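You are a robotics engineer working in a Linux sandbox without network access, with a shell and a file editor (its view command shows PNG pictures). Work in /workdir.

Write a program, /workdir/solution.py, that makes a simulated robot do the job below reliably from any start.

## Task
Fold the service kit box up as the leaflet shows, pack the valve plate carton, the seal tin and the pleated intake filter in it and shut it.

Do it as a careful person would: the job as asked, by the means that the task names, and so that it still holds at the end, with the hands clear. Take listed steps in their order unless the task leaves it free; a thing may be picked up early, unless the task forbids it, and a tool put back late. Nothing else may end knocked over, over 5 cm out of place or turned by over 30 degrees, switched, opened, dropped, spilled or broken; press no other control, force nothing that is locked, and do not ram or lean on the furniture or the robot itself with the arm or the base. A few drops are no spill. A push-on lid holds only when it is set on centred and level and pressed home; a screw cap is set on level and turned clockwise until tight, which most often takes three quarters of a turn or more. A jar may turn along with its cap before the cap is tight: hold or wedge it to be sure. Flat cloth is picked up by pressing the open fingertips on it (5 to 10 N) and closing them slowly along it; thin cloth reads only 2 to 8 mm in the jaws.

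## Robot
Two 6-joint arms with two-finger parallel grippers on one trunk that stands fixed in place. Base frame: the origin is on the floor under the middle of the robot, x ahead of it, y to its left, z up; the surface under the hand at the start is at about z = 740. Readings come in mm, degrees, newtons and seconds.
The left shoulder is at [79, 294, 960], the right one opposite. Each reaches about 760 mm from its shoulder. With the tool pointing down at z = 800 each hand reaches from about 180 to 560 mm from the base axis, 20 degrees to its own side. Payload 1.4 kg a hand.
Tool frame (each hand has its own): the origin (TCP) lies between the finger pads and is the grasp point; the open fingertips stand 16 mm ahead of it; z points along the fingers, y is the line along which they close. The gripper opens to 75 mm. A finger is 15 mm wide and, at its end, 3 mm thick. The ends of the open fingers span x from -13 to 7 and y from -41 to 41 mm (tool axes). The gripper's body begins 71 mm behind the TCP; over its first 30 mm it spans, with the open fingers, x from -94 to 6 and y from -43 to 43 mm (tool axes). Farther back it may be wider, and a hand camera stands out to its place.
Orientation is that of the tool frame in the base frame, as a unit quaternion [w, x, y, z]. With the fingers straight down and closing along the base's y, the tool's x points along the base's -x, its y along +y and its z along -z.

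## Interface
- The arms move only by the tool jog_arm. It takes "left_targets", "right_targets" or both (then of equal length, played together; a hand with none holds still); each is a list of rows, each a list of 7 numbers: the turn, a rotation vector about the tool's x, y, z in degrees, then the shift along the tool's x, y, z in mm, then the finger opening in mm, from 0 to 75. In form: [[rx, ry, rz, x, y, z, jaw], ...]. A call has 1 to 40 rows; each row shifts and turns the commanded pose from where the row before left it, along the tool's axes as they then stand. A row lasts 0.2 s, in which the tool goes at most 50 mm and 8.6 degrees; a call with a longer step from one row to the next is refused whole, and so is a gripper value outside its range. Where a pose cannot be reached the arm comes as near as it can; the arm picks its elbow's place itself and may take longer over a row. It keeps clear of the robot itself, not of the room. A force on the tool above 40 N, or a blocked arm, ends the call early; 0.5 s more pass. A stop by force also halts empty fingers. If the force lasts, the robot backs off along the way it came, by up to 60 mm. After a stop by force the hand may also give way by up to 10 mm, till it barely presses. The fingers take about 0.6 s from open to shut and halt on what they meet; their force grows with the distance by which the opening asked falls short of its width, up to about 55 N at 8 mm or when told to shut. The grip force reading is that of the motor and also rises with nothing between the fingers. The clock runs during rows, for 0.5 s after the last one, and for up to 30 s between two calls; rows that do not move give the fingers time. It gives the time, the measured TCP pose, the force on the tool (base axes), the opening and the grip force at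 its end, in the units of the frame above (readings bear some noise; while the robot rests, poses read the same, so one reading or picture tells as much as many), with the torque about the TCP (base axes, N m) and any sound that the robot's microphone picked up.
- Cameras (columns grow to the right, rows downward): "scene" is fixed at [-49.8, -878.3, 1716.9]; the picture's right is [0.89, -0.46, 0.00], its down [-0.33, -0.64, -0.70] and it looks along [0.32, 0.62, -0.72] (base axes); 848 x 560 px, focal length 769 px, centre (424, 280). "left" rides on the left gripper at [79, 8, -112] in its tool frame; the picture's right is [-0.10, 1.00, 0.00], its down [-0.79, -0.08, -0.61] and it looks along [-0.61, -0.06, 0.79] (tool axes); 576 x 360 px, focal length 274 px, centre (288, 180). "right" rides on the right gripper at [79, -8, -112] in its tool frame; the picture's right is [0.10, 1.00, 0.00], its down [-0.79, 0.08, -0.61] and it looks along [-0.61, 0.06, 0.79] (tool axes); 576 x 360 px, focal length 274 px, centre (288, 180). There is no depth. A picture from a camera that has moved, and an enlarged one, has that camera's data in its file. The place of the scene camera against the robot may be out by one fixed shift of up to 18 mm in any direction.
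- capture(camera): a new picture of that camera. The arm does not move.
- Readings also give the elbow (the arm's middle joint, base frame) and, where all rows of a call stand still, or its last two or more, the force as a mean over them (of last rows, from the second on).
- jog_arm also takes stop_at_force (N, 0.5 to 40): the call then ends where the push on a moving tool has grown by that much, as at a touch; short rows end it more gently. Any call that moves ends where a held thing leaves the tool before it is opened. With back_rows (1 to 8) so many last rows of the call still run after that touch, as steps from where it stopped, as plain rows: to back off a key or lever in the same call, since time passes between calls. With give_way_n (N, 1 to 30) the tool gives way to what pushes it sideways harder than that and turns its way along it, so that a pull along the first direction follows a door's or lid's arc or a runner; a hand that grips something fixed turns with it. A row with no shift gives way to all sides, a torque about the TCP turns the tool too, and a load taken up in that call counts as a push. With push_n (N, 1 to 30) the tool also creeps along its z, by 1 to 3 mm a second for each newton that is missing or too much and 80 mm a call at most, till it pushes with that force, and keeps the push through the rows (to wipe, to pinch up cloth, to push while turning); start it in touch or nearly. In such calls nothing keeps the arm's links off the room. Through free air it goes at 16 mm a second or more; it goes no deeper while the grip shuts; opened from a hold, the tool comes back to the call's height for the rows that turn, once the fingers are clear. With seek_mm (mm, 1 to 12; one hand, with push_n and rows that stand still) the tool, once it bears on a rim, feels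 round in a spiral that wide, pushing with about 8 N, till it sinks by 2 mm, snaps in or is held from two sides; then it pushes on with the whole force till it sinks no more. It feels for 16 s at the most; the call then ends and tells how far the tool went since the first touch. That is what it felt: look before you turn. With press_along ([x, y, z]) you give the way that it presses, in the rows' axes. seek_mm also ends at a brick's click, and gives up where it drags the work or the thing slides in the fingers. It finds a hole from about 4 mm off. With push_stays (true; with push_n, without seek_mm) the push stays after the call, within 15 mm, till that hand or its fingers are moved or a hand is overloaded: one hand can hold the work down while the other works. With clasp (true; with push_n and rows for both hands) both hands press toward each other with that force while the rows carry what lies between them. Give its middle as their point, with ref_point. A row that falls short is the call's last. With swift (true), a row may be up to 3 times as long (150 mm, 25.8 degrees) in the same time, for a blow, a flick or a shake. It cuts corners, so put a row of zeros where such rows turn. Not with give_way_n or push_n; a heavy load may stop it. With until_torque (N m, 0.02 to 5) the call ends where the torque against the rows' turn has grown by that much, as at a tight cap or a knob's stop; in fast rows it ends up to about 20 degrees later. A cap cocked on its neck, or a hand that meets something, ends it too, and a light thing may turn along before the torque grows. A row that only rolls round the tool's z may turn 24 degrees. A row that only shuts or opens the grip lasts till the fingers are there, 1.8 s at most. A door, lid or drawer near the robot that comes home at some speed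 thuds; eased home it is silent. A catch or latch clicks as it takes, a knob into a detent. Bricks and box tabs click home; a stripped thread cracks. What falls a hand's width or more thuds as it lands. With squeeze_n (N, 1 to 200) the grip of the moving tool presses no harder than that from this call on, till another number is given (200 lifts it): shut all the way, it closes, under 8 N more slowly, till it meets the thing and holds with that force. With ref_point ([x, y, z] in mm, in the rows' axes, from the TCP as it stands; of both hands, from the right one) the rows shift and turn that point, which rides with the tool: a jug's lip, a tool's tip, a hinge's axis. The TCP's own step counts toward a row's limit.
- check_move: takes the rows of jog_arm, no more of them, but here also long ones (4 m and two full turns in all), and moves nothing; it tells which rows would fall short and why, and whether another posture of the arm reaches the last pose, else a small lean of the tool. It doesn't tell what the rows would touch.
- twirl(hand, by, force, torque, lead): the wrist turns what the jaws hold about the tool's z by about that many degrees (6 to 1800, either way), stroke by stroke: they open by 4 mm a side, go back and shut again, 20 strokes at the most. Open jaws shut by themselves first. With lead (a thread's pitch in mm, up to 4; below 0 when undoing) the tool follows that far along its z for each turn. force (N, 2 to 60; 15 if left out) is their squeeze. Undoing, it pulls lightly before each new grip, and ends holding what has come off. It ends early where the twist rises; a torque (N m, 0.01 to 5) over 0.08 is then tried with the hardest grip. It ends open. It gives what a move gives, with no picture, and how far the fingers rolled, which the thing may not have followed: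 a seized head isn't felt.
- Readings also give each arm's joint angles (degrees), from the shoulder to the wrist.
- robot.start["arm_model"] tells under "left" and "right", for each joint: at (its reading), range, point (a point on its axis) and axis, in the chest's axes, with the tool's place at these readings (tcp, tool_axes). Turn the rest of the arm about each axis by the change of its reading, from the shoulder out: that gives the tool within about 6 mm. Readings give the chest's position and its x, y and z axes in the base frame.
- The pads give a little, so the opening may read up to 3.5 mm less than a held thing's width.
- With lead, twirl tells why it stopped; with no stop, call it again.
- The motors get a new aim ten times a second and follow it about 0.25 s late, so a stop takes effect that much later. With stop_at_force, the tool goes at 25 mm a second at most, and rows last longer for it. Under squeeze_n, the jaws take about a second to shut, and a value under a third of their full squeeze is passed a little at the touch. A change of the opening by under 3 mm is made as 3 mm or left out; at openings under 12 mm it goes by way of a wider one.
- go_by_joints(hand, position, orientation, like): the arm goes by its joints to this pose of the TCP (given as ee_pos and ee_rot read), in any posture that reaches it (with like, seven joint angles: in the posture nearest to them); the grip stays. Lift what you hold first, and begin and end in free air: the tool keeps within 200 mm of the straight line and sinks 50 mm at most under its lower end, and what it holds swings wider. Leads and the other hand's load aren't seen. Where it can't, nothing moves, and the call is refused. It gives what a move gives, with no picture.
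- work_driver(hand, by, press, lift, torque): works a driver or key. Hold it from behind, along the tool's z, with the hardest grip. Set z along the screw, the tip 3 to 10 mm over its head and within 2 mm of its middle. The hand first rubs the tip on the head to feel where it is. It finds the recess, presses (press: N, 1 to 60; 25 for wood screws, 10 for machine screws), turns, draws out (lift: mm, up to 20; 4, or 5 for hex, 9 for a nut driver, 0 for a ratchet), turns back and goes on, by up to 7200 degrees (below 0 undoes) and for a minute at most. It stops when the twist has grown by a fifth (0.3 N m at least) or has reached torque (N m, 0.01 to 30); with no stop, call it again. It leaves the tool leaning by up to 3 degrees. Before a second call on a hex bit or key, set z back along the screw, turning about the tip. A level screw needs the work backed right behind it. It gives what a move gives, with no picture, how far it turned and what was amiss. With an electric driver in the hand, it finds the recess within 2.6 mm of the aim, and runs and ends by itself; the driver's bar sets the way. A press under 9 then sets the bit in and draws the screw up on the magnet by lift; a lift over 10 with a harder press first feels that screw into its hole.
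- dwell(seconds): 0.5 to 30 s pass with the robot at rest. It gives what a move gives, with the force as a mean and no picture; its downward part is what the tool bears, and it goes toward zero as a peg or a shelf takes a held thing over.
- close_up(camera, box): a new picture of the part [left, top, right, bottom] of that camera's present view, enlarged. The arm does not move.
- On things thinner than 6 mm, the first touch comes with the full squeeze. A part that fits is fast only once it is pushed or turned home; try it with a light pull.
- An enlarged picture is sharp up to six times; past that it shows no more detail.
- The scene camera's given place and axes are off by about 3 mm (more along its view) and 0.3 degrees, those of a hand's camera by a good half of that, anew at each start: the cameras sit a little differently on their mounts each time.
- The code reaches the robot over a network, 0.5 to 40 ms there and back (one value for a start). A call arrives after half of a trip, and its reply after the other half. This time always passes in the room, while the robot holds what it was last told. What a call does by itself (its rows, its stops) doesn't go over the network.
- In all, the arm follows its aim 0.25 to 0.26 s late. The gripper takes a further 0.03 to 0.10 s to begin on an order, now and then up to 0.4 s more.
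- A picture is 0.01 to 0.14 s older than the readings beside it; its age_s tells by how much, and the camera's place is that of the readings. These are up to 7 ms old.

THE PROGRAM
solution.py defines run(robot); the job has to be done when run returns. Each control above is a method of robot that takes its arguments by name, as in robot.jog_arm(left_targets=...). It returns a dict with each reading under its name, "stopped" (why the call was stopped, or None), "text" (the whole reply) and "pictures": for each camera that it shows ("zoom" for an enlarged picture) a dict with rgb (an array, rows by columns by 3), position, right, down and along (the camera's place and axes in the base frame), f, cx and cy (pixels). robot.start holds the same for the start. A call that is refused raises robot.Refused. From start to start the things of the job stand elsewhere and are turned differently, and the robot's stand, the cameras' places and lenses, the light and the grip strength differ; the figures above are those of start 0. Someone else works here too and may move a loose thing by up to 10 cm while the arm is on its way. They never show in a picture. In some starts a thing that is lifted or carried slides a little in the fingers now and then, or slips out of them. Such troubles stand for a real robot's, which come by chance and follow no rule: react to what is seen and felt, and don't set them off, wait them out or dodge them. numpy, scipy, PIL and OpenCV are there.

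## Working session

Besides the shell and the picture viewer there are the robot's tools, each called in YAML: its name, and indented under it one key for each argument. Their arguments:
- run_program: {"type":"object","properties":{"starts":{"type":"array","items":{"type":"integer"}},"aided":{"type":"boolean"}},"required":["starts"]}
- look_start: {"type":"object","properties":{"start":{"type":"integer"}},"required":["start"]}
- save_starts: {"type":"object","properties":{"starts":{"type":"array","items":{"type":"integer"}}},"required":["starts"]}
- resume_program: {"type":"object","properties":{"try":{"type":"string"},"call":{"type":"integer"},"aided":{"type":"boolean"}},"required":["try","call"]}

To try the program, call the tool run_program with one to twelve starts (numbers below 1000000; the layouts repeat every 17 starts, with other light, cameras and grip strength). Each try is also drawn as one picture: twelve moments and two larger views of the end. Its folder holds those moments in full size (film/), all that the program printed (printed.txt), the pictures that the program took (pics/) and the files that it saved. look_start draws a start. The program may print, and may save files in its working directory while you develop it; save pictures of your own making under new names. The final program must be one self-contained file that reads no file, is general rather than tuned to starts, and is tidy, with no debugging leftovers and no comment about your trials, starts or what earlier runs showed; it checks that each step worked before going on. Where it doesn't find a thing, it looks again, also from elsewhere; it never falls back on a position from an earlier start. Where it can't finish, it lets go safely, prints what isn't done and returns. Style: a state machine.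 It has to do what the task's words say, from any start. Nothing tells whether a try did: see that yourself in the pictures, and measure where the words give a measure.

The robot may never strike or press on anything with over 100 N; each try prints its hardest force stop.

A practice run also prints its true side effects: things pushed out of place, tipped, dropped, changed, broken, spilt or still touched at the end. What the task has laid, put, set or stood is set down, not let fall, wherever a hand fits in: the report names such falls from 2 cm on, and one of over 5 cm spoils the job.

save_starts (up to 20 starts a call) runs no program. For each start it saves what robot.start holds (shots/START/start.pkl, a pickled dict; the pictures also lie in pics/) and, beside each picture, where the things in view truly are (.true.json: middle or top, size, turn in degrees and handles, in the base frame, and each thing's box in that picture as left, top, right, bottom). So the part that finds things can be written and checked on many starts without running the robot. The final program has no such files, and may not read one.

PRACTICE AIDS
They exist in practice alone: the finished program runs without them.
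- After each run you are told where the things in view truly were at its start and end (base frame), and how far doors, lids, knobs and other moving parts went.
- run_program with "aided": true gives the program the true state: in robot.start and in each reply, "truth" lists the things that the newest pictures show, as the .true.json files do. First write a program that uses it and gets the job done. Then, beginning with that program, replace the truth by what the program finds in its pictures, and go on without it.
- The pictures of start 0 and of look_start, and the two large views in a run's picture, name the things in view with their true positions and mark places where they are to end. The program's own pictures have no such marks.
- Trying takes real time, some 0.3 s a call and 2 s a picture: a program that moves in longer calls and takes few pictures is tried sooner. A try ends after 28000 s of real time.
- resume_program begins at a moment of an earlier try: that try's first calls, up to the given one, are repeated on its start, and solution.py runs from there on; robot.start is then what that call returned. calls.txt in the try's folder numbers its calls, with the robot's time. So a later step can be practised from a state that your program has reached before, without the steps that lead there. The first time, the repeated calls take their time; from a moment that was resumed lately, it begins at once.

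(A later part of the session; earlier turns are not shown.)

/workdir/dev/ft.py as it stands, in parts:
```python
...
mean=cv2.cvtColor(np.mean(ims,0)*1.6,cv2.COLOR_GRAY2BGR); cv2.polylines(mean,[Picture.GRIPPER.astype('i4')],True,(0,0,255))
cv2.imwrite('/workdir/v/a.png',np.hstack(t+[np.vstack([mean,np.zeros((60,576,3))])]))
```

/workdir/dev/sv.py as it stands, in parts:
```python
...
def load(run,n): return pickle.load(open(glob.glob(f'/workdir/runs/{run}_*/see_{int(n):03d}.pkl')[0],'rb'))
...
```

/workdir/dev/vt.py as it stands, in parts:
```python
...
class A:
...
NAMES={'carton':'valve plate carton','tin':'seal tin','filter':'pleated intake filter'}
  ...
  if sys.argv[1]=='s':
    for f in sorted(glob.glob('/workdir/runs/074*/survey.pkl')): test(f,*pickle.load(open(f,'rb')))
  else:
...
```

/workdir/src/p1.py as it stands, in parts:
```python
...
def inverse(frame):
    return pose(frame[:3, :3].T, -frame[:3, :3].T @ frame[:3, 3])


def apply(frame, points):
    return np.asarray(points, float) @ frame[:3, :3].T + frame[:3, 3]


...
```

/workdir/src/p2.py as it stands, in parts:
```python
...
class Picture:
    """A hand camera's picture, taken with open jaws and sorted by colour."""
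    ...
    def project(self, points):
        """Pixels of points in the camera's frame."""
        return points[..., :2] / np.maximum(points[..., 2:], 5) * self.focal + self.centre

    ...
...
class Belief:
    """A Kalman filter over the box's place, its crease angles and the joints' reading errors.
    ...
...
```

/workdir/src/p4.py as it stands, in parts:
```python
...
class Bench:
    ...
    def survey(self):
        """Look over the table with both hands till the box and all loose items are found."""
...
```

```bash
        loose = [name for name in ITEMS if name not in self.packed]
        return 'the box is not shut' + (f'; not packed: {", ".join(loose)}' if loose else '')

    def withdraw(self):
        """Set down what is held, let go and take both hands away."""
        put_back, self.put_back = self.put_back, None
        with contextlib.suppress(Trouble):
            if put_back:
                put_back()
        for hand, arm in list(self.arms.items()) * 2:
            with contextlib.suppress(Trouble):
                if self.doing[hand] is None:
                    self.go(hand, arm.way(jaw=min(75, arm.gap + 12)), rest=2, squeeze_n=200)
                self.park(hand)

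    def recover(self):
        self.withdraw()
        self.belief.disturb(10, 4)
        with contextlib.suppress(Trouble):
            self.survey()

    def find(self):
        self.survey()
        if self.home is None:
            x = np.clip(self.belief.place[0], 378, 388)
            self.home = np.array([x, -25 * self.near, 90 + 90 * self.near])

    # ------------------------------------------------------------ the items

    def clearance(self, name, place):
        """How far an item there is from the room that the box takes, now and on its way home."""
        corners = [apply(on_table(*box), at_height(self.ROOM, 0)) for box in (self.belief.place, self.home)]
        room = cv2.convexHull(np.vstack(corners)[:, :2].astype('f4'))
        outline = apply(on_table(*place), at_height(ITEMS[name][0], 0))
        return -max(cv2.pointPolygonTest(room, (x, y), True) for x, y, _ in outline)

    def item_way(self, frame, lean, z, jaw, push=0):
        """The hand at an item whose frame has x toward the camera and y between the fingers."""
        return self.way([2, 0, z], (lean, 0), (1, 0), (0, 0, -push), jaw, frame=frame)

    def easiest_grasp(self, name, place, hand, leans=(15, 25)):
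        """The ease, frame and lean of the best grasp of an item at that place."""
        others = [other[:2] for key, other in self.items.items() if key != name]
        grasps = []
        for yaw in range(0, 360, 180 if name == 'carton' else 20):
            frame = on_table(*place[:2], place[2] + yaw)
            fingers = apply(frame, [(-8, 43, 0), (-8, -43, 0)])[:, :2]
            room = min([norm(finger - other) - 35 for finger in fingers for other in others] + [25])
            for lean in leans:
                ease = self.arms[hand].ease(*[self.item_way(frame, lean, z, 75) for z in (4, 70)])
                grasps.append((min(ease, room) - lean / 2, frame, lean))
        return max(grasps, key=lambda grasp: grasp[0])

    def pick(self, name):
        """Take an item off the table. Returns the hand and its lean."""
        hand = 'left' if self.items[name][1] > 0 else 'right'
        self.park(opposite(hand))
        _, frame, lean = self.easiest_grasp(name, self.items[name], hand)
        for z in (80, 45, 45, 45):
            self.fly(hand, self.item_way(frame, lean, z, 75))
            picture = self.rig.picture(hand)
            self.belief.update(picture)
            seen = [place for place, _ in picture.sightings(name) if norm(place[:2] - frame[:2, 3]) < 150]
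            require(seen, f'the {name} is not where it was')
            self.items[name], moved = seen[0], norm(seen[0][:2] - frame[:2, 3])
            if moved > 25:
                _, frame, lean = self.easiest_grasp(name, seen[0], hand)
                continue
            yaw = slope(frame[1, 0], frame[0, 0])
            frame = on_table(*seen[0][:2], yaw + wrap(2 * (seen[0][2] - yaw)) / 2 * (name == 'carton'))
            if z < 80 and moved < 10:
                break
        self.go(hand, self.item_way(frame, lean, 32, 75), rest=2)
        self.rig.settle(hand)
        self.go(hand, self.item_way(frame, lean, 4, 75), speed=10, rest=1)
        gap = self.rig.grip(hand, 0, 15)
        require(abs(gap - ITEMS[name][2] + 2) < 6, f'the fingers missed the {name}')
        self.put_back = lambda: self.set_down(name, hand, frame, lean, 0)
        return hand, lean

    def set_down(self, name, hand, frame, lean, floor):
        """Carry the item to its frame, lower it onto the floor there and let go."""
        arm, width = self.arms[hand], ITEMS[name][2]
        require(arm.gap > width - 8, f'the {name} has slipped out')
        self.fly(hand, self.item_way(frame, lean, 62 if floor else 25, 0), speed=28)
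        self.rig.settle(hand)
        self.go(hand, self.item_way(frame, lean, floor + 12, 0), speed=9)
        self.go(hand, self.item_way(frame, lean, floor + 2, 0, 3), speed=4, rest=1)
        require(arm.gap > width - 8, f'the {name} has slipped out')
        require(arm.spot[2] < TABLE + floor + 14, f'the {name} rests on something')
        self.put_back, jaw = None, arm.gap + 11
        self.rig.grip(hand, jaw)
        self.go(hand, self.item_way(frame, lean, 30, jaw), self.item_way(frame, lean, 75, jaw), speed=15)
        self.go(hand, self.item_way(frame, lean, 90, 75), rest=2)

    def free_places(self, name):
        """Places on the bare mat that are clear of the box's room and of the other items."""
        bare = cv2.morphologyEx(self.bare.astype('u1'), cv2.MORPH_CLOSE, np.ones((9, 9)))
        margin = 10 * cv2.distanceTransform(np.pad(bare, 1), cv2.DIST_L2, 3)[1:-1, 1:-1]
        others = [other[:2] for key, other in self.items.items() if key != name]
        for x, y, _ in self.GRID[::2, ::2][margin[::2, ::2] >= 55]:
            place = np.array([x, y, 0])
            if self.clearance(name, place) > 18 and all(norm(other - (x, y)) > 90 for other in others):
                yield place

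    def move_aside(self, name):
        """Move an item out of the room that the folding takes."""
        hand, lean = self.pick(name)
        places = sorted(self.free_places(name), key=lambda p: norm(p[:2] - self.items[name][:2]))
        for place in places[:60]:
            ease, frame, _ = self.easiest_grasp(name, place, hand, [lean])
            if ease + lean / 2 > 12:
                self.set_down(name, hand, frame, lean, 0)
                self.items[name] = place
                return
        raise Trouble(f'there is no free place for the {name}')

    def pack(self, name):
        hand = 'left' if self.items[name][1] > 0 else 'right'
        x, y = self.SLOTS[name]
        slot = pose(turn([0, 0, 90 * self.own_side(hand)]), [self.near * x, y, 0])
        hand, lean = self.pick(name)
        self.hover(hand, self.item_way(self.belief.box @ slot, lean, 75, 0))
        self.set_down(name, hand, self.belief.box @ slot, lean, CARD)
        self.packed.add(name)
        del self.items[name]
        self.look(hand)

    # ------------------------------------------------------------ sides, wings and flap

    def station(self, name, hand, leaning=True):
        along, lean = self.FOLDS[name[:4]][:2]
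        return Station(self, hand, name, along * self.own_side(hand), lean * leaning)

    def hold_for(self, name, hand):
        return (0, -32 * self.own_side(hand), 36) if 'side' in name else (0, 152, 34)

    def easiest_side(self, names):
        def ease(name, hand):
            flat, leaning = self.station(name, hand, False), self.station(name, hand)
            ways = [flat.way(-20, z, tilt, -1, 75) for z, tilt in ((3, 4), (25, 4), (3, -30))]
            ways += [leaning.way(r, z, 6, 1, 75) for r, z in ((60, 5), (60, 65), (-20, 27))]
            holding = self.holding_way(opposite(hand), self.hold_for(name, hand), 3)
            return min(self.arms[hand].ease(*ways), self.arms[opposite(hand)].ease(holding), 10)

        return max(itertools.product(names, (self.rear, self.front)), key=lambda pair: ease(*pair))

    def pry(self, name, hand):
        """Pinch between a panel's edge and the card behind its crease, and tip the edge up."""
        station, arm = self.station(name, hand, False), self.arms[hand]
        if 'wing' in name:
            station.origin[1] = 200
        width, r = station.width, station.width + 6 - 75
        self.approach(hand, station.way(r, 25, 4, -1, 75))
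        if self.belief.angles[name] >= self.FLAT:
            return
        self.go(hand, station.way(r, 9, 4, -1, 75), rest=2)
        self.rig.settle(hand)
        self.go(hand, *[station.way(r, 3, 4, -1, 75, (0, -f)) for f in (0, 5)], speed=3, rest=1)
        self.go(hand, station.way(r, 3, 4, -1, 75, (0, -12)))
        self.go(hand, station.way(r, 3, 3.5, -1, 75, (-4, -20)))
        self.belief.doubt({name: (0, 45)})
        self.rig.grip(hand, 0, 11)
        lifted = 0
        for angle in range(0, 36, 5):
            if arm.gap < width - 4:
                break
            lifted, out, up = angle, width * cos(angle), width * sin(angle)
            r = min(0, out - math.sqrt(arm.gap ** 2 - up ** 2))
            self.go(hand, station.way(r, 3, -slope(up - 3, out - r), -1, 0, (-4, -25), arm.gap),
                    squeeze_n=14)
        self.rig.wait(1)
        self.belief.expect({name: max(0, 0.6 * (lifted - 12))}, 6)
        self.belief.disturb(1.5, 0.7)
        self.go(hand, station.way(r - 5, 25, -6, -1, 75), squeeze_n=200)

    def fold(self, name, hand):
        """Bend a raised panel over till it stays up."""
        _, lean, tilt, jaw, stop, enough = self.FOLDS[name[:4]]
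        station = self.station(name, hand)

        def way(r, z, push=(0, 0)):
            return station.way(r, z, tilt, 1, jaw, push)

        self.approach(hand, way(station.width + 5, 68), self.hold_for(name, hand))
        for _ in range(2):
            angle = self.belief.angles[name]
            if not self.FLAT <= angle < enough:
                return
            self.stroke(name, hand, way, station.width, 3.5 + lean / 8, 70 if angle < 28 else stop)
            self.look(hand)

    def stroke(self, name, hand, way, width, low, stop):
        """Lead a panel along its arc with one pad, never far ahead of where the pad has got to."""
        arm, first = self.arms[hand], min(self.belief.angles[name], 80)
        low = max(low, width * (sin(first) - 0.3))
        top = low + width * (1 - sin(first)) - 1.5

        def arc(angle, gain=1.0, reached=180):
            facing = min(angle, reached + 8)
            moment = np.interp(angle, [90, 140], [190, 125])
            moment *= gain * np.interp(angle, [first, first / 0.65 + 5], [0.3, 1])
            across = moment / np.interp(angle, [70, 92], [width, top])
            inward = np.interp(facing, [20, 45, 65, 85, 110, 130], [5, 3.5, 2, 0, 0, 1.5])
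            push = turn([0, 0, facing])[:2, :2] @ [-inward, across]
            if angle < 90:
                return way(width * cos(angle), low + width * (sin(angle) - sin(first)), push)
            return way(top * cos(angle) + 1.5, top * sin(angle) + 1.5 + max(0, angle - 140) / 8, push)

        edge = width * cos(first)
        self.go(hand, way(edge + 12, 62), way(edge + 12, low + 16), way(edge + 8, low), rest=2)
        self.rig.settle(hand)
        self.belief.doubt({name: (0, 120)})
        self.go(hand, way(edge, low), arc(first), speed=4)
        angles = np.arange(first, 182, 3)
        path, reached, gain = np.array([arc(angle).spot for angle in angles]), first, 1
        for _ in range(14):
            self.go(hand, *[arc(min(reached + ahead, stop + 10, 180), gain, reached)
                            for ahead in (10, 20)], speed=6)
            was, reached = reached, angles[np.linalg.norm(path - arm.spot, axis=1).argmin()]
            gain = min(1.8, gain + 0.2) if reached < was + 8 else max(1, gain - 0.2)
            if reached >= stop or reached > stop - 16 and gain > 1.3:
                break
        self.rig.wait(3 if reached > 100 else 1)
        rest = max(first, 0.65 * reached - 8 * (reached < 100))
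        self.belief.expect({name: rest}, 8)
        out = width * cos(rest) + 12
        self.go(hand, arm.way().raised(4), way(out, top + 3), way(out, 70), speed=15, rest=2)

    # ------------------------------------------------------------ moving the box

    def at_home(self):
        x, y, yaw = self.belief.place - self.home
        return abs(x) < 12 and abs(y) < 22 and abs(wrap(yaw)) < 7

    def wall_way(self, name, hand, z, jaw):
        return Station(self, hand, name, 35 * self.own_side(hand), 15).way(4, z, 5, 0, jaw)

    def easiest_drag(self, names):
        def ease(name, hand):
            way = self.wall_way(name, hand, 27, 50)
            there = way.moved(on_table(*self.home) @ inverse(self.belief.box))
            return self.arms[hand].ease(way, way.raised(50), there)

        return max(itertools.product(sorted(names), HANDS), key=lambda pair: ease(*pair))

    def drag(self, name, hand):
        """Take the box by a standing side and slide it home."""
        self.approach(hand, self.wall_way(name, hand, 75, 50))
        self.go(hand, self.wall_way(name, hand, 27, 50), rest=1)
        require(0.5 < self.rig.grip(hand, 0, 30) < 8, 'the fingers missed the side')
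        self.belief.disturb(6, 3, self.home)
        self.go(hand, self.arms[hand].way().raised(4), self.wall_way(name, hand, 31, 0),
                self.wall_way(name, hand, 27, 0), speed=15, swing=4, rest=2)
        self.rig.grip(hand, 50)
        self.go(hand, self.wall_way(name, hand, 80, 50), rest=2)
        self.look(hand)

    # ------------------------------------------------------------ ears and front wall

    def turn_ear(self, end, sign):
        """Take a standing ear from above and turn it in about its crease."""
        name, side = signed(f'{end} ear', sign), signed('side', sign)
        hand, hold, stop, toward = ((self.rear, self.hold_for(side, self.rear), 155, 1) if end == 'back'
                                    else (self.front, (0, 150, 15), 138, -1))
        near, now = sign == self.near, self.belief.angles[name]
        first = now  # the wrist may not reach round to the ear as it stands

        def way(angle, z=31, jaw=0, wall=88):
            spot = apply(panel_frames({side: wall, name: angle})[name],
                         [sign * (85 + min(z, 45)), toward * (104 if near else 112), CARD / 2])
            camera = toward * panel_frames({side: wall, name: max(angle, first)})[name][:2, 1]
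            lean, camera = (-12 * camera, -camera) if near else ((0, 0), camera)
            return self.way([*spot[:2], z], lean, camera, jaw=jaw)

        while first < now + 40 and self.arms[hand].ease(way(now)) < 3:
            first += 5
        self.approach(hand, way(now, 65, 44, self.belief.angles[side]), hold)
        wall, now = min(88, self.belief.angles[side] + 4), self.belief.angles[name]
        self.go(hand, way(now, 31, 44, wall), speed=15, rest=1)
        self.go(hand, way((now + max(now, first)) / 2, 31, 25, wall + 2))
        self.belief.doubt({name: (0, 100)})
        require(0.5 < self.rig.grip(hand, 0, 25) < 9, 'the fingers missed the ear')
        self.go(hand, *map(way, np.linspace(max(now, first), stop, 9)), swing=8, rest=2)
        self.rig.wait(4)
        require(self.arms[hand].gap > 0.5, 'the ear has slipped out')
        rest = 0.62 * (stop - 10)
        self.belief.expect({name: rest}, 2, sure=True)
        self.go(hand, *map(way, np.linspace(stop, rest + 3, 4)[1:]), *[way(rest + 3, 31, 30, wall)] * 3,
                way(rest + 3, 70, 30, wall), swing=8, speed=20, squeeze_n=200)

    def rock(self):
        """Tip the box up by a front ear, so that the table bends the front wall's crease."""
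        hand, sign = self.front, self.near

        def way(seat, tip=0, z=34, jaw=0, push=0):
            """seat presses the side upright and the ear's foot on the bottom."""
            motion = (about([0, -71.6, 0], [tip, 0, 0]) @ about([sign * 86.5, 0, 1.5], [0, -sign * seat, 0])
                      @ about([sign * 88, -68, 0], [0, 0, -0.3 * sign * seat]))
            tool = self.way([sign * 47, -72, z], frame=self.belief.box @ motion).tool
            return Way(tool, push=(0, 0, -push), jaw=jaw)

        self.approach(hand, way(0, z=74, jaw=40))
        self.go(hand, way(0, jaw=40), speed=15, rest=1)
        require(0.5 < self.rig.grip(hand, 0, 30) < 9, 'the fingers missed the ear')
        self.go(hand, way(14), way(14, push=8), swing=4, rest=1)
        self.belief.doubt({'front': (0, 45)})
        self.belief.disturb(4, 2)
        self.put_back = lambda: self.go(hand, way(14), speed=15, swing=4)
        for tip in (10, 20, 30, 38):
            self.go(hand, way(14, tip, push=8), speed=15, swing=3)
        self.rig.wait(3)
        self.belief.expect({'front': 16}, 6)
        self.go(hand, *[way(14, tip, push=8) for tip in (30, 23, 15, 8, 0)], way(14), way(4),
                speed=20, swing=5, rest=1)
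        self.put_back = None
        self.rig.grip(hand, 40)
        self.go(hand, way(4, z=84, jaw=40), rest=2)
        self.look(hand)

    def curl(self):
        """With the front wall held flat, bend the crease at its top."""
        hand = self.front

        def way(y, z, push=(0, 0), lean=34):
            return self.way([-10 * self.near, y, z], (0, -lean), push=(0, *push), jaw=0)

        self.approach(hand, way(-202, 45))
        if self.belief.angles['front'] <= 10:
            return
        self.go(hand, way(-187, 10), way(-164, 10), speed=12, rest=2)
        self.hold(self.rear, (19 * self.near, -99, 28), 16)
        self.belief.doubt({'front': (0, 30), 'top': (0, 80)})
        self.go(hand, way(-156, 14, (2, 1)), way(-146, 24, (4, 2)), way(-134, 33, (5, 1)), speed=5)
        for y, z in ((-122, 37), (-112, 35), (-106, 32)):
            self.rig.track(hand, way(y, z, lean=38), 9)
        self.rig.wait(3)
        self.belief.expect({'front': 12, 'top': 60, 'inner': 3}, 5)
        self.go(hand, way(-142, 34), way(-167, 25), speed=15)

    def roll(self):
        """Raise the front wall with one finger, turn the inner wall down with the other, pinch."""
        hand, x = self.front, 8 * self.near

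        def outer(y, z, push=(0, 0), lean=30):
            return self.way([x, y, z], (0, -lean), push=(0, *push), jaw=75, finger=(0, -1))

        def inner(tip, other, push):
            run, rise = np.subtract(tip, other)
            return self.way([x, *tip], (0, -slope(rise, run)), push=(0, *push),
                            jaw=math.hypot(run, rise), finger=(0, 1))

        def middle(y, z, jaw, push=0):
            return self.way([x, y, z], push=(0, 0, -push), jaw=jaw)

        self.approach(hand, outer(-142, 70), (25 * self.near, 14, 24))
        if self.belief.angles['top'] <= 35:
            return
        self.go(hand, outer(-136, 4), speed=15, rest=2)
        self.rig.settle(hand)
        self.belief.doubt({'front': (0, 90), 'top': (30, 90), 'inner': (0, 90)})
        self.go(hand, outer(-123, 4), outer(-121, 5, (2, 1)), outer(-117, 12, (3, 2)),
                outer(-109, 22, (3, 2)), speed=5)
        for y, z, lean in ((-98, 30, 32), (-88, 35, 36), (-82, 37, 42)):
            self.rig.track(hand, outer(y, z, lean=lean))
        self.rig.track(hand, outer(-79, 38, lean=45), tries=3)
        self.go(hand, inner((-35, 80), (-81, 38), (5, 0)), inner((-35, 64), (-81, 38), (3, -2)),
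                inner((-33, 50), (-79, 36), (2, -6)), inner((-35, 36), (-78, 31), (1, -7)),
                inner((-43, 25), (-76, 25), (0, -5)), speed=5)
        self.go(hand, middle(-61, 23, 27, 4), middle(-61, 7, 27, 7), speed=4, rest=1)
        self.go(hand, middle(-63, 7, 27))
        self.rig.grip(hand, 0, 30)
        self.rig.grip(hand, 0)
        self.go(hand, middle(-69, 8, 0), rest=2)
        gap = self.arms[hand].gap
        self.rig.grip(hand, 36)
        self.go(hand, middle(-69, 90, 36))
        require(5 < gap < 12, 'the tabs are not in their slots')
        walls = 'front', 'top', 'inner', 'side+', 'side-', 'front ear+', 'front ear-'
        self.belief.expect(dict.fromkeys(walls, 90), 2, sure=True)
        self.seated = False

    def seat(self):
        """Press on the double wall, so that its tabs click home."""
        def way(z, push=0):
            return self.way([0, -67, z], camera=(0, -1), push=(0, 0, -push), jaw=0)

        self.approach(self.front, way(80))
        self.go(self.front, way(60), rest=2)
        self.go(self.front, way(52), way(52, 14), speed=5, rest=2)
        require(abs(self.arms[self.front].spot[2] - TABLE - 54) < 12, 'the finger missed the wall')
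        self.go(self.front, way(52), way(85))
        self.seated = True

    # ------------------------------------------------------------ back wall and lid

    def tip(self):
        """Tip the box over backward by its double wall, so that the table bends the back wall up."""
        hand = self.rear

        def way(angle, load=1.0):
            box, down = self.belief.box, load * np.interp(angle, [0, 50], [4, 9])
            tool = self.way([0, -68, 25], frame=box @ about([0, 71.6, 1.5], [-angle, 0, 0])).tool
            return Way(tool, apply(inverse(tool) @ box, [0, 71.6 + 200 / down, 0]),
                       box[:3, :3] @ [0, 0.3 * down, -down])

        self.approach(hand, self.way([0, -68, 75], jaw=50))
        self.go(hand, self.way([0, -68, 25], jaw=50), speed=15, rest=1)
        require(6 < self.rig.grip(hand, 0, 30) < 13, 'the fingers missed the double wall')
        self.rig.grip(hand, 0)
        self.belief.doubt({'back': (0, 50)})
        self.belief.disturb(4, 2)
        self.put_back = lambda: self.go(hand, self.way([0, -68, 25]), speed=15, swing=4)
        for angle in (10, 25, 40, 55, 72):
            self.go(hand, way(angle), speed=15, swing=5)
        self.rig.wait(4)
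        self.belief.expect({'back': 28, 'lid': 1}, 4)
        self.go(hand, *[way(angle, 0.4) for angle in (58, 43, 29, 14, 0)], speed=18, rest=1)
        self.go(hand, self.way([0, -68, 25]))
        self.put_back = None
        self.rig.grip(hand, 50)
        self.go(hand, self.way([0, -68, 90], jaw=50), rest=2)
        self.look(hand)

    def behind(self, y, z, lean, push):
        """The open rear hand, its lower fingertip behind the back wall and its upper over the lid."""
        return self.way([0, y, z], (0, lean), push=(0, *push), jaw=58, finger=(0, 1))

    def shut(self):
        self.raise_back()
        self.tuck()
        self.park(self.rear)
        self.rig.wait(3)
        self.belief.expect({'back': 88, 'lid': 91, 'flap': 88, 'wing+': 92, 'wing-': 92}, 3)
        self.belief.disturb(8, 2)
        self.go(self.front, self.upright(300, 130 * self.near, 200), rest=2)
        self.look(self.front)

    def raise_back(self):
        """One hand pins the double wall; the other raises the back wall and leans the lid in."""
        def pin(y, z, push=(0, 0)):
            return self.way([0, y, z], (0, -42), push=(0, *push), jaw=0)

        self.approach(self.front, pin(-87, 85))
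        self.go(self.front, pin(-66, 66), speed=20, rest=2)
        self.rig.settle(self.front)
        self.go(self.front, pin(-66, 53), pin(-66, 53, (0, -6)), speed=4, rest=1)
        self.go(self.front, pin(-66, 53, (3, -18)))
        require(self.arms[self.front].spot[2] > TABLE + 45, 'the finger slid off the double wall')
        self.hover(self.rear, self.behind(290, 110, 56, (0, 0)))
        self.go(self.rear, self.behind(290, 20, 56, (0, 0)), speed=30, rest=1)
        self.belief.doubt({'back': (20, 92), 'lid': (0, 96)})
        path = (233, 20, 0), (193, 57, -1), (148, 46, -1), (108, 40, -3), (70, 38, -6)
        self.go(self.rear, *[self.behind(y, z, 56, (push, -1)) for y, z, push in path], speed=10)
        self.go(self.rear, self.behind(70, 37, 50, (-6, -3)), self.behind(71, 37, 46, (-3, -4)),
                speed=10, swing=3)
        self.go(self.front, pin(-66, 53), pin(-86, 68), pin(-126, 103), speed=15)

    def tuck(self):
        """One finger leads the lid down while the other turns the flap in behind the double wall."""
        front, rear = self.front, self.rear

        def way(y, z, lean, push=(0, 0)):
            return self.way([8 * self.near, y, z], (0, -lean), push=(0, *push), jaw=45, finger=(0, -1))

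        def back(lean, push):
            return self.behind(71, 37, lean, (-push, -4))

        flap = panel_frames({'back': 90, 'lid': 63, 'flap': self.belief.angles['flap']})['flap']
        y, z = apply(flap, [0, 280, 0])[1:] + [-8, 1]
        lean = math.degrees(math.asin(np.clip((65.5 - 0.51 * y - z) / 45, -0.5, 0.7)))
        self.go(front, way(-150, 165, 20), way(y, 165, lean), way(y, 135, lean))
        self.go(front, way(y, z, lean), speed=12, rest=2)
        self.rig.settle(front)
        self.belief.doubt({'flap': (10, 100)})
        self.rig.move({front: [way(y + 8, z - 1, lean, (1, 0)), way(-60, z - 4, 14, (2.5, 0)),
                               way(-53, 91, 15, (3.3, 0))],
                       rear: [back(46, 3), back(46, 5)]}, speed=5, rest=1)
        self.rig.track(front, way(-53, 91, 15), 4.5, tries=2, tolerance=3)
        push = self.arms[front].push @ self.belief.box[:3, 1]
        self.rig.move({front: [way(-54, 73, 14, (push, -1)), way(-55, 60, 10, (push, -2))],
                       rear: [back(42, 5), back(37, 5)]}, speed=6, rest=1)
        tucked = self.arms[front].spot[2] < TABLE + 72
        if tucked:
            self.rig.move({front: [way(-65, 61, 10, (1, -2)), way(-79, 62, 10, (0, -2))],
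                           rear: [back(37, 3), back(37, 2)]}, speed=5)
            self.go(front, way(-77, 57, 3, (0, -4)), way(-75, 51, 1, (0, -8)), speed=5, rest=2)
            self.go(rear, self.behind(71, 37, 37, (0, 0)), self.behind(131, 67, 37, (0, 0)))
            self.go(front, way(-75, 51, 1), way(-90, 140, 1))
        else:
            self.go(front, way(-70, 90, 15), way(-150, 165, 20), speed=12)
            self.go(rear, self.behind(71, 37, 46, (0, 0)), self.behind(200, 60, 56, (0, 0)), speed=12)
        self.belief.expect({'back': 75, 'lid': 65}, 10)
        require(tucked, 'the flap has caught on the double wall')


def run(robot):
    Job(robot).run()
E
python - <<'E'
s=open('/workdir/src/p1.py').read()
s=s.replace("import copy\nimport math","import collections\nimport contextlib\nimport copy\nimport itertools\nimport math")
s=s.replace('''def disc(radius):''','''def signed(name, sign):
    return name + ('+' if sign > 0 else '-')


def disc(radius):''')
open('/workdir/src/p1.py','w').write(s)

s=open('/workdir/src/p2.py').read()
a=s.index("    def best_angle(self"); b=s.index("    def box_guesses")
s=s[:a]+'''    def best_angles(self, view, angles, doubt):
        """The angles in doubt, near the expected ones, that cover most card and least mat."""
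        own = carried_by(next(iter(doubt)))
        others = self.silhouette(view, angles, [name for name in PANELS if name not in own])
        gain = (self.card - self.mat) * (cv2.dilate(others, np.ones((5, 5))) == 0)
        step = (3, 6, 15)[len(doubt) - 1]
        tried = itertools.product(*[range(low, high + 1, step) for low, high in doubt.values()])
        tried = np.array([[angles[name] for name in doubt], *tried], float)
        masks = (self.silhouette(view, {**angles, **dict(zip(doubt, row))}, own) for row in tried)
        scores = np.array([cv2.mean(gain, mask)[0] * cv2.countNonZero(mask) for mask in masks])
        fitting = tried[scores > scores.max() - max(40, 0.04 * abs(scores.max()))]
        return dict(zip(doubt, min(fitting, key=lambda row: norm(row - tried[0]))))

'''+s[b:]
a=s.index("    def item_mask(self"); b=s.index("def true_mount")
s=s[:a]+'''    def item_mask(self, name, place, grow=0, whole=True):
        """An item's silhouette at (x, y, yaw), or that of its top."""
        outline, height, _ = ITEMS[name]
        outline = np.array(outline) * (1 + grow / norm(outline[0]))
        points = np.vstack([at_height(outline, z) for z in (height * (not whole), height)])
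        points = apply(inverse(self.camera) @ on_table(*place), points)
        return self.paint(np.zeros(self.shape, 'u1'), points, hull=True) > 0

    def blobs(self, name):
        """Where on the table there are patches of an item's colour of about the right size."""
        cue = cv2.morphologyEx((self.cues[name] > 0.5).astype('u1'), cv2.MORPH_CLOSE, np.ones((5, 5)))
        _, _, stats, middles = cv2.connectedComponentsWithStats(cue)
        for area, middle in zip(stats[1:, cv2.CC_STAT_AREA], middles[1:]):
            spot = self.on_plane(middle, TABLE + ITEMS[name][1])
            if area > 20 and 130 < spot[0] < 720 and abs(spot[1]) < 660:
                if 0.05 < area / (self.item_mask(name, [*spot, 0]).sum() + 1) < 1.8:
                    yield spot

    def sightings(self, name):
        """The places (x, y, yaw) where an item shows, each with its size in pixels."""
        cue, found = self.cues[name], []
        ground = np.minimum(self.mat + self.card * (1 - cue), 1)
        thing = (1 - 2 * ground) * self.open
        # the wall of the tin mirrors the mat, and that of the filter is the colour of card
        whole = name == 'carton'
        moves = np.vstack([np.zeros(3), np.eye(3), -np.eye(3)])

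        def score(place):
            return thing[self.item_mask(name, place, whole=whole)].sum()

        for spot in self.blobs(name):
            place = max((np.array([*spot, yaw]) for yaw in range(0, 180, 15 if whole else 180)), key=score)
            for step in (8, 8, 8, 4, 4, 4, 2, 2, 2, 1, 1, 1):
                place = max(place + step * moves * [1, 1, whole], key=score)
            inside = self.item_mask(name, place, whole=whole)
            ring = self.item_mask(name, place, 12) & ~self.item_mask(name, place, 4)
            size, border = inside.sum(), inside[[0, -1]].any() or inside[:, [0, -1]].any()
            if border or not size or self.open[inside].mean() < 0.75:
                continue
            alone = (ground * self.open)[ring].sum() > 0.6 * self.open[ring].sum()
            pleats = name != 'filter' or self.amber[self.item_mask(name, place)].mean() > 0.02
            if alone and pleats and thing[inside].mean() > 0.45 and cue[inside].mean() > 0.1:
                found.append((place, size))
        return sorted(found, key=lambda sighting: -sighting[1])


'''+s[b:]
s=s.replace("""        dark = ramp(""","""        self.amber = ramp((g - b) / total, 0.08, 0.13) * (r > g)
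        dark = ramp(""")
s=s.replace("cv2.dilate(hidden, np.ones((15, 15)))","cv2.dilate(hidden, np.ones((19, 19)))")
s=s.replace("""        self.arms, self.found, self.calibrated = arms, False, set()
""","""        self.arms, self.found, self.calibrated = arms, False, set()
        self.doubts = {}  # by the first crease of a chain: the limits of angles that may be far off
""")
s=s.replace('''    def expect(self, angles, spread):
        """Replace what is known of these creases' angles."""
        for name, angle in angles.items():
''','''    def doubt(self, limits):
        self.doubts[next(iter(limits))] = limits

    def expect(self, angles, spread, sure=False):
        """Replace what is known of these creases' angles."""
        for name, angle in angles.items():
            if sure:
                self.doubts.pop(name, None)
''')
a=s.index("    def refit(self"); b=s.index("    def starting_points")
s=s[:a]+'''    def refit(self, picture, fit):
        """Search the angles in doubt and fit again."""
        for doubt in self.doubts.values():
            state = fit.state.copy()
            self.expect(picture.best_angles(*self.view(picture, state), doubt), 6)
            for i in (self.ANGLES.start + CREASES.index(name) for name in doubt):
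                state[i] = self.state[i]
            fit = self.fit(picture, state, (10,))
        return fit

    def update(self, picture):
        """Take in a picture. Returns whether the box was recognised."""
        self.advance(picture)
        picture.camera = self.camera(picture, self.state)
        before, best = (self.state.copy(), self.covariance.copy()), None
        for start in self.starting_points(picture):
            fit = self.refit(picture, self.fit(picture, *start))
            self.state = before[0].copy()
            if not best or fit.merit > best.merit + 10:
                best = fit
            if best.sure and self.found:
                break
        if not best.sure or not self.found and best.right.sum() < 80:
            self.state, self.covariance = before
            return False
        self.state, self.covariance, self.found = best.state, best.covariance, True
        right = dict(zip(PANELS, best.right))
        self.doubts = {first: doubt for first, doubt in self.doubts.items()
                       if sum(right[name] for name in carried_by(first)) < 8}
        self.calibrated.add(picture.hand)
        self.arms[picture.hand].errors = self.errors(picture.hand, self.state)
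        picture.camera = self.camera(picture, self.state)
        return True

'''+s[b:]
open('/workdir/src/p2.py','w').write(s)
s=open('/workdir/dev/vt.py').read()
s=s.replace("f=p.find_item(n)","F=p.sightings(n); f=F and F[0]; o+=' +%d'%(len(F)-1) if len(F)>1 else ''")
open('/workdir/dev/vt.py','w').write(s)
E
python dev/vt.py s | cut -c1-150
```

```text
== /workdir/runs/074_start10/survey.pkl
l 1 145/0 box err [ 5.1  1.1 -0.6] 0.4s tin [ 6. -3.] 0.0s
r 1 179/0 box err [-0.6  3.6  0.2] 0.0s 0.0s
l 1 122/0 box err [ 2.   1.6 -0.6] 0.0s tin [ 3. -0.] 0.1s
r 1 200/0 box err [ 0.2  1.7 -0.9] 0.0s filter [ 1. -5.] 0.0s
l 1 35/0 box err [-0.5  0.8 -0.2] 0.0s filter [-1. -0.] 0.0s
r 1 86/0 box err [-1.3  1.9 -1. ] 0.0s 0.0s
l 1 102/0 box err [-2.2 -0.  -1. ] 0.0s tin [ 1. -2.] filter [-0. -2.] 0.0s
l 1 53/0 box err [-2.4  0.2 -0.8] 0.0s filter [-1. -2.] 0.0s
r 1 64/0 box err [-5.7  0.2 -1.2] 0.0s carton [-12.  -2.]-2 0.0s
== /workdir/runs/074_start11/survey.pkl
l 1 215/0 box err [ 3.7 -2.6 -2.2] 0.4s 0.0s
r 1 215/0 box err [ 6.3 -1.2 -1.3] 0.0s 0.1s
l 1 198/0 box err [ 6.4 -2.  -1. ] 0.0s tin [13. -3.] filter [9. 4.] 0.0s
r 1 281/0 box err [ 5.5 -3.5 -1. ] 0.0s carton [-0. -2.]-2 0.0s
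l 1 138/0 box err [ 5.  -3.4 -0.3] 0.0s tin [ 6. -4.] 0.0s
r 1 186/0 box err [ 4.3 -3.1 -0.6] 0.0s 0.0s
l 1 97/0 box err [ 3.7 -3.3 -0.4] 0.0s tin [ 8. -3.] 0.0s
l 1 132/0 box err [ 3.2 -3.8 -0.2] 0.0s tin [ 4. -4.] filter [ 3. -1.] 0.0s
r 1 28/0 box err [ 3.3 -3.4 -0.2] 0.0s carton [ 2. -2.]0 0.0s
== /workdir/runs/074_start3/survey.pkl
l 1 288/0 box err [-6.3 -0.8 -2.5] 0.4s carton [-17.  -7.]-9 filter [ 3. -1.] 0.1s
r 1 264/0 box err [-6.2 -0.7 -2. ] 0.0s filter [ 1. -5.] 0.0s
l 1 244/0 box err [-6.3 -0.7 -2.1] 0.0s carton [-22.   0.]0 tin [-2. -3.] 0.1s
r 1 287/0 box err [-6.4 -2.3 -1.5] 0.0s carton [-11.  -5.]-3 0.0s
l 1 142/0 box err [-7.5 -1.9 -1.1] 0.0s carton [-16.   3.]-1 tin [-7. -3.] 0.1s
r 1 164/0 box err [-7.7 -1.9 -1.3] 0.0s carton [-11.  -5.]0 0.0s
l 1 84/0 box err [-6.7 -3.4 -1.4] 0.0s tin [-4. -4.] 0.0s
l 1 67/0 box err [-6.8 -3.8 -1.5] 0.0s filter [-3. -4.] 0.0s
r 1 41/0 box err [-6.  -3.1 -1.2] 0.0s carton [-10.  -6.]-1 0.0s
== /workdir/runs/074_start4/survey.pkl
l 1 144/0 box err [5.2 2.9 1. ] 0.4s 0.1s
r 1 232/0 box err [11.2  5.3  1.8] 0.0s 0.0s
l 1 248/0 box err [5.8 8.1 1.6] 0.0s 0.0s
r 1 258/0 box err [6.2 8.3 1.7] 0.0s carton [17.  5.]2 0.0s
l 1 293/0 box err [6.1 9.1 1.5] 0.0s tin [-1.  7.] 0.0s
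r 1 255/0 box err [5.7 8.  1.3] 0.1s 0.0s
l 1 78/0 box err [5.  8.6 1.4] 0.0s tin [-2.  7.] filter [-2. 10.] 0.0s
l 1 70/0 box err [4.6 8.9 1.5] 0.0s filter [-2. 10.] 0.0s
r 1 39/0 box err [ 5.3 11.1  1.6] 0.0s carton [17.  8.]2 0.0s
```

```bash
cd /workdir; cat > /tmp/f.py <<'E'
import sys; sys.path.insert(0,'/workdir/dev')
from vt import *
tiles=[]
for f in sorted(glob.glob('/workdir/runs/074*/survey.pkl')):
    start,pics,truth=pickle.load(open(f,'rb')); arms={h:A(start,h) for h in HANDS}; b=Belief(arms)
    for i,(h,d) in enumerate(pics):
        p=Picture(h,d); b.update(p); c=np.array(truth[NAMES['filter']]['centre']); u=p.project(apply(inverse(p.camera),c)).astype(int)
        if not(30<u[0]<546 and 30<u[1]<330) or p.open[u[1],u[0]]<1: continue
        s=np.s_[u[1]-30:u[1]+30,u[0]-30:u[0]+30]
        g=lambda a:np.dstack([a[s]*255]*3)
        t=np.vstack([d['rgb'][s],g(p.cues['filter']),g(p.amber),np.dstack([p.card[s],p.mat[s],0*p.mat[s]])*255]).astype('u1'); t=cv2.resize(t,None,fx=2,fy=2)
        cv2.putText(t,f'{f[23:30]} {i} {len(p.sightings("filter"))}',(2,12),0,.4,(255,255,0)); tiles.append(t)
cv2.imwrite('/workdir/v/a.png',np.hstack(tiles)[...,::-1])
E
python /tmp/f.py
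```

```text
(no output)
```

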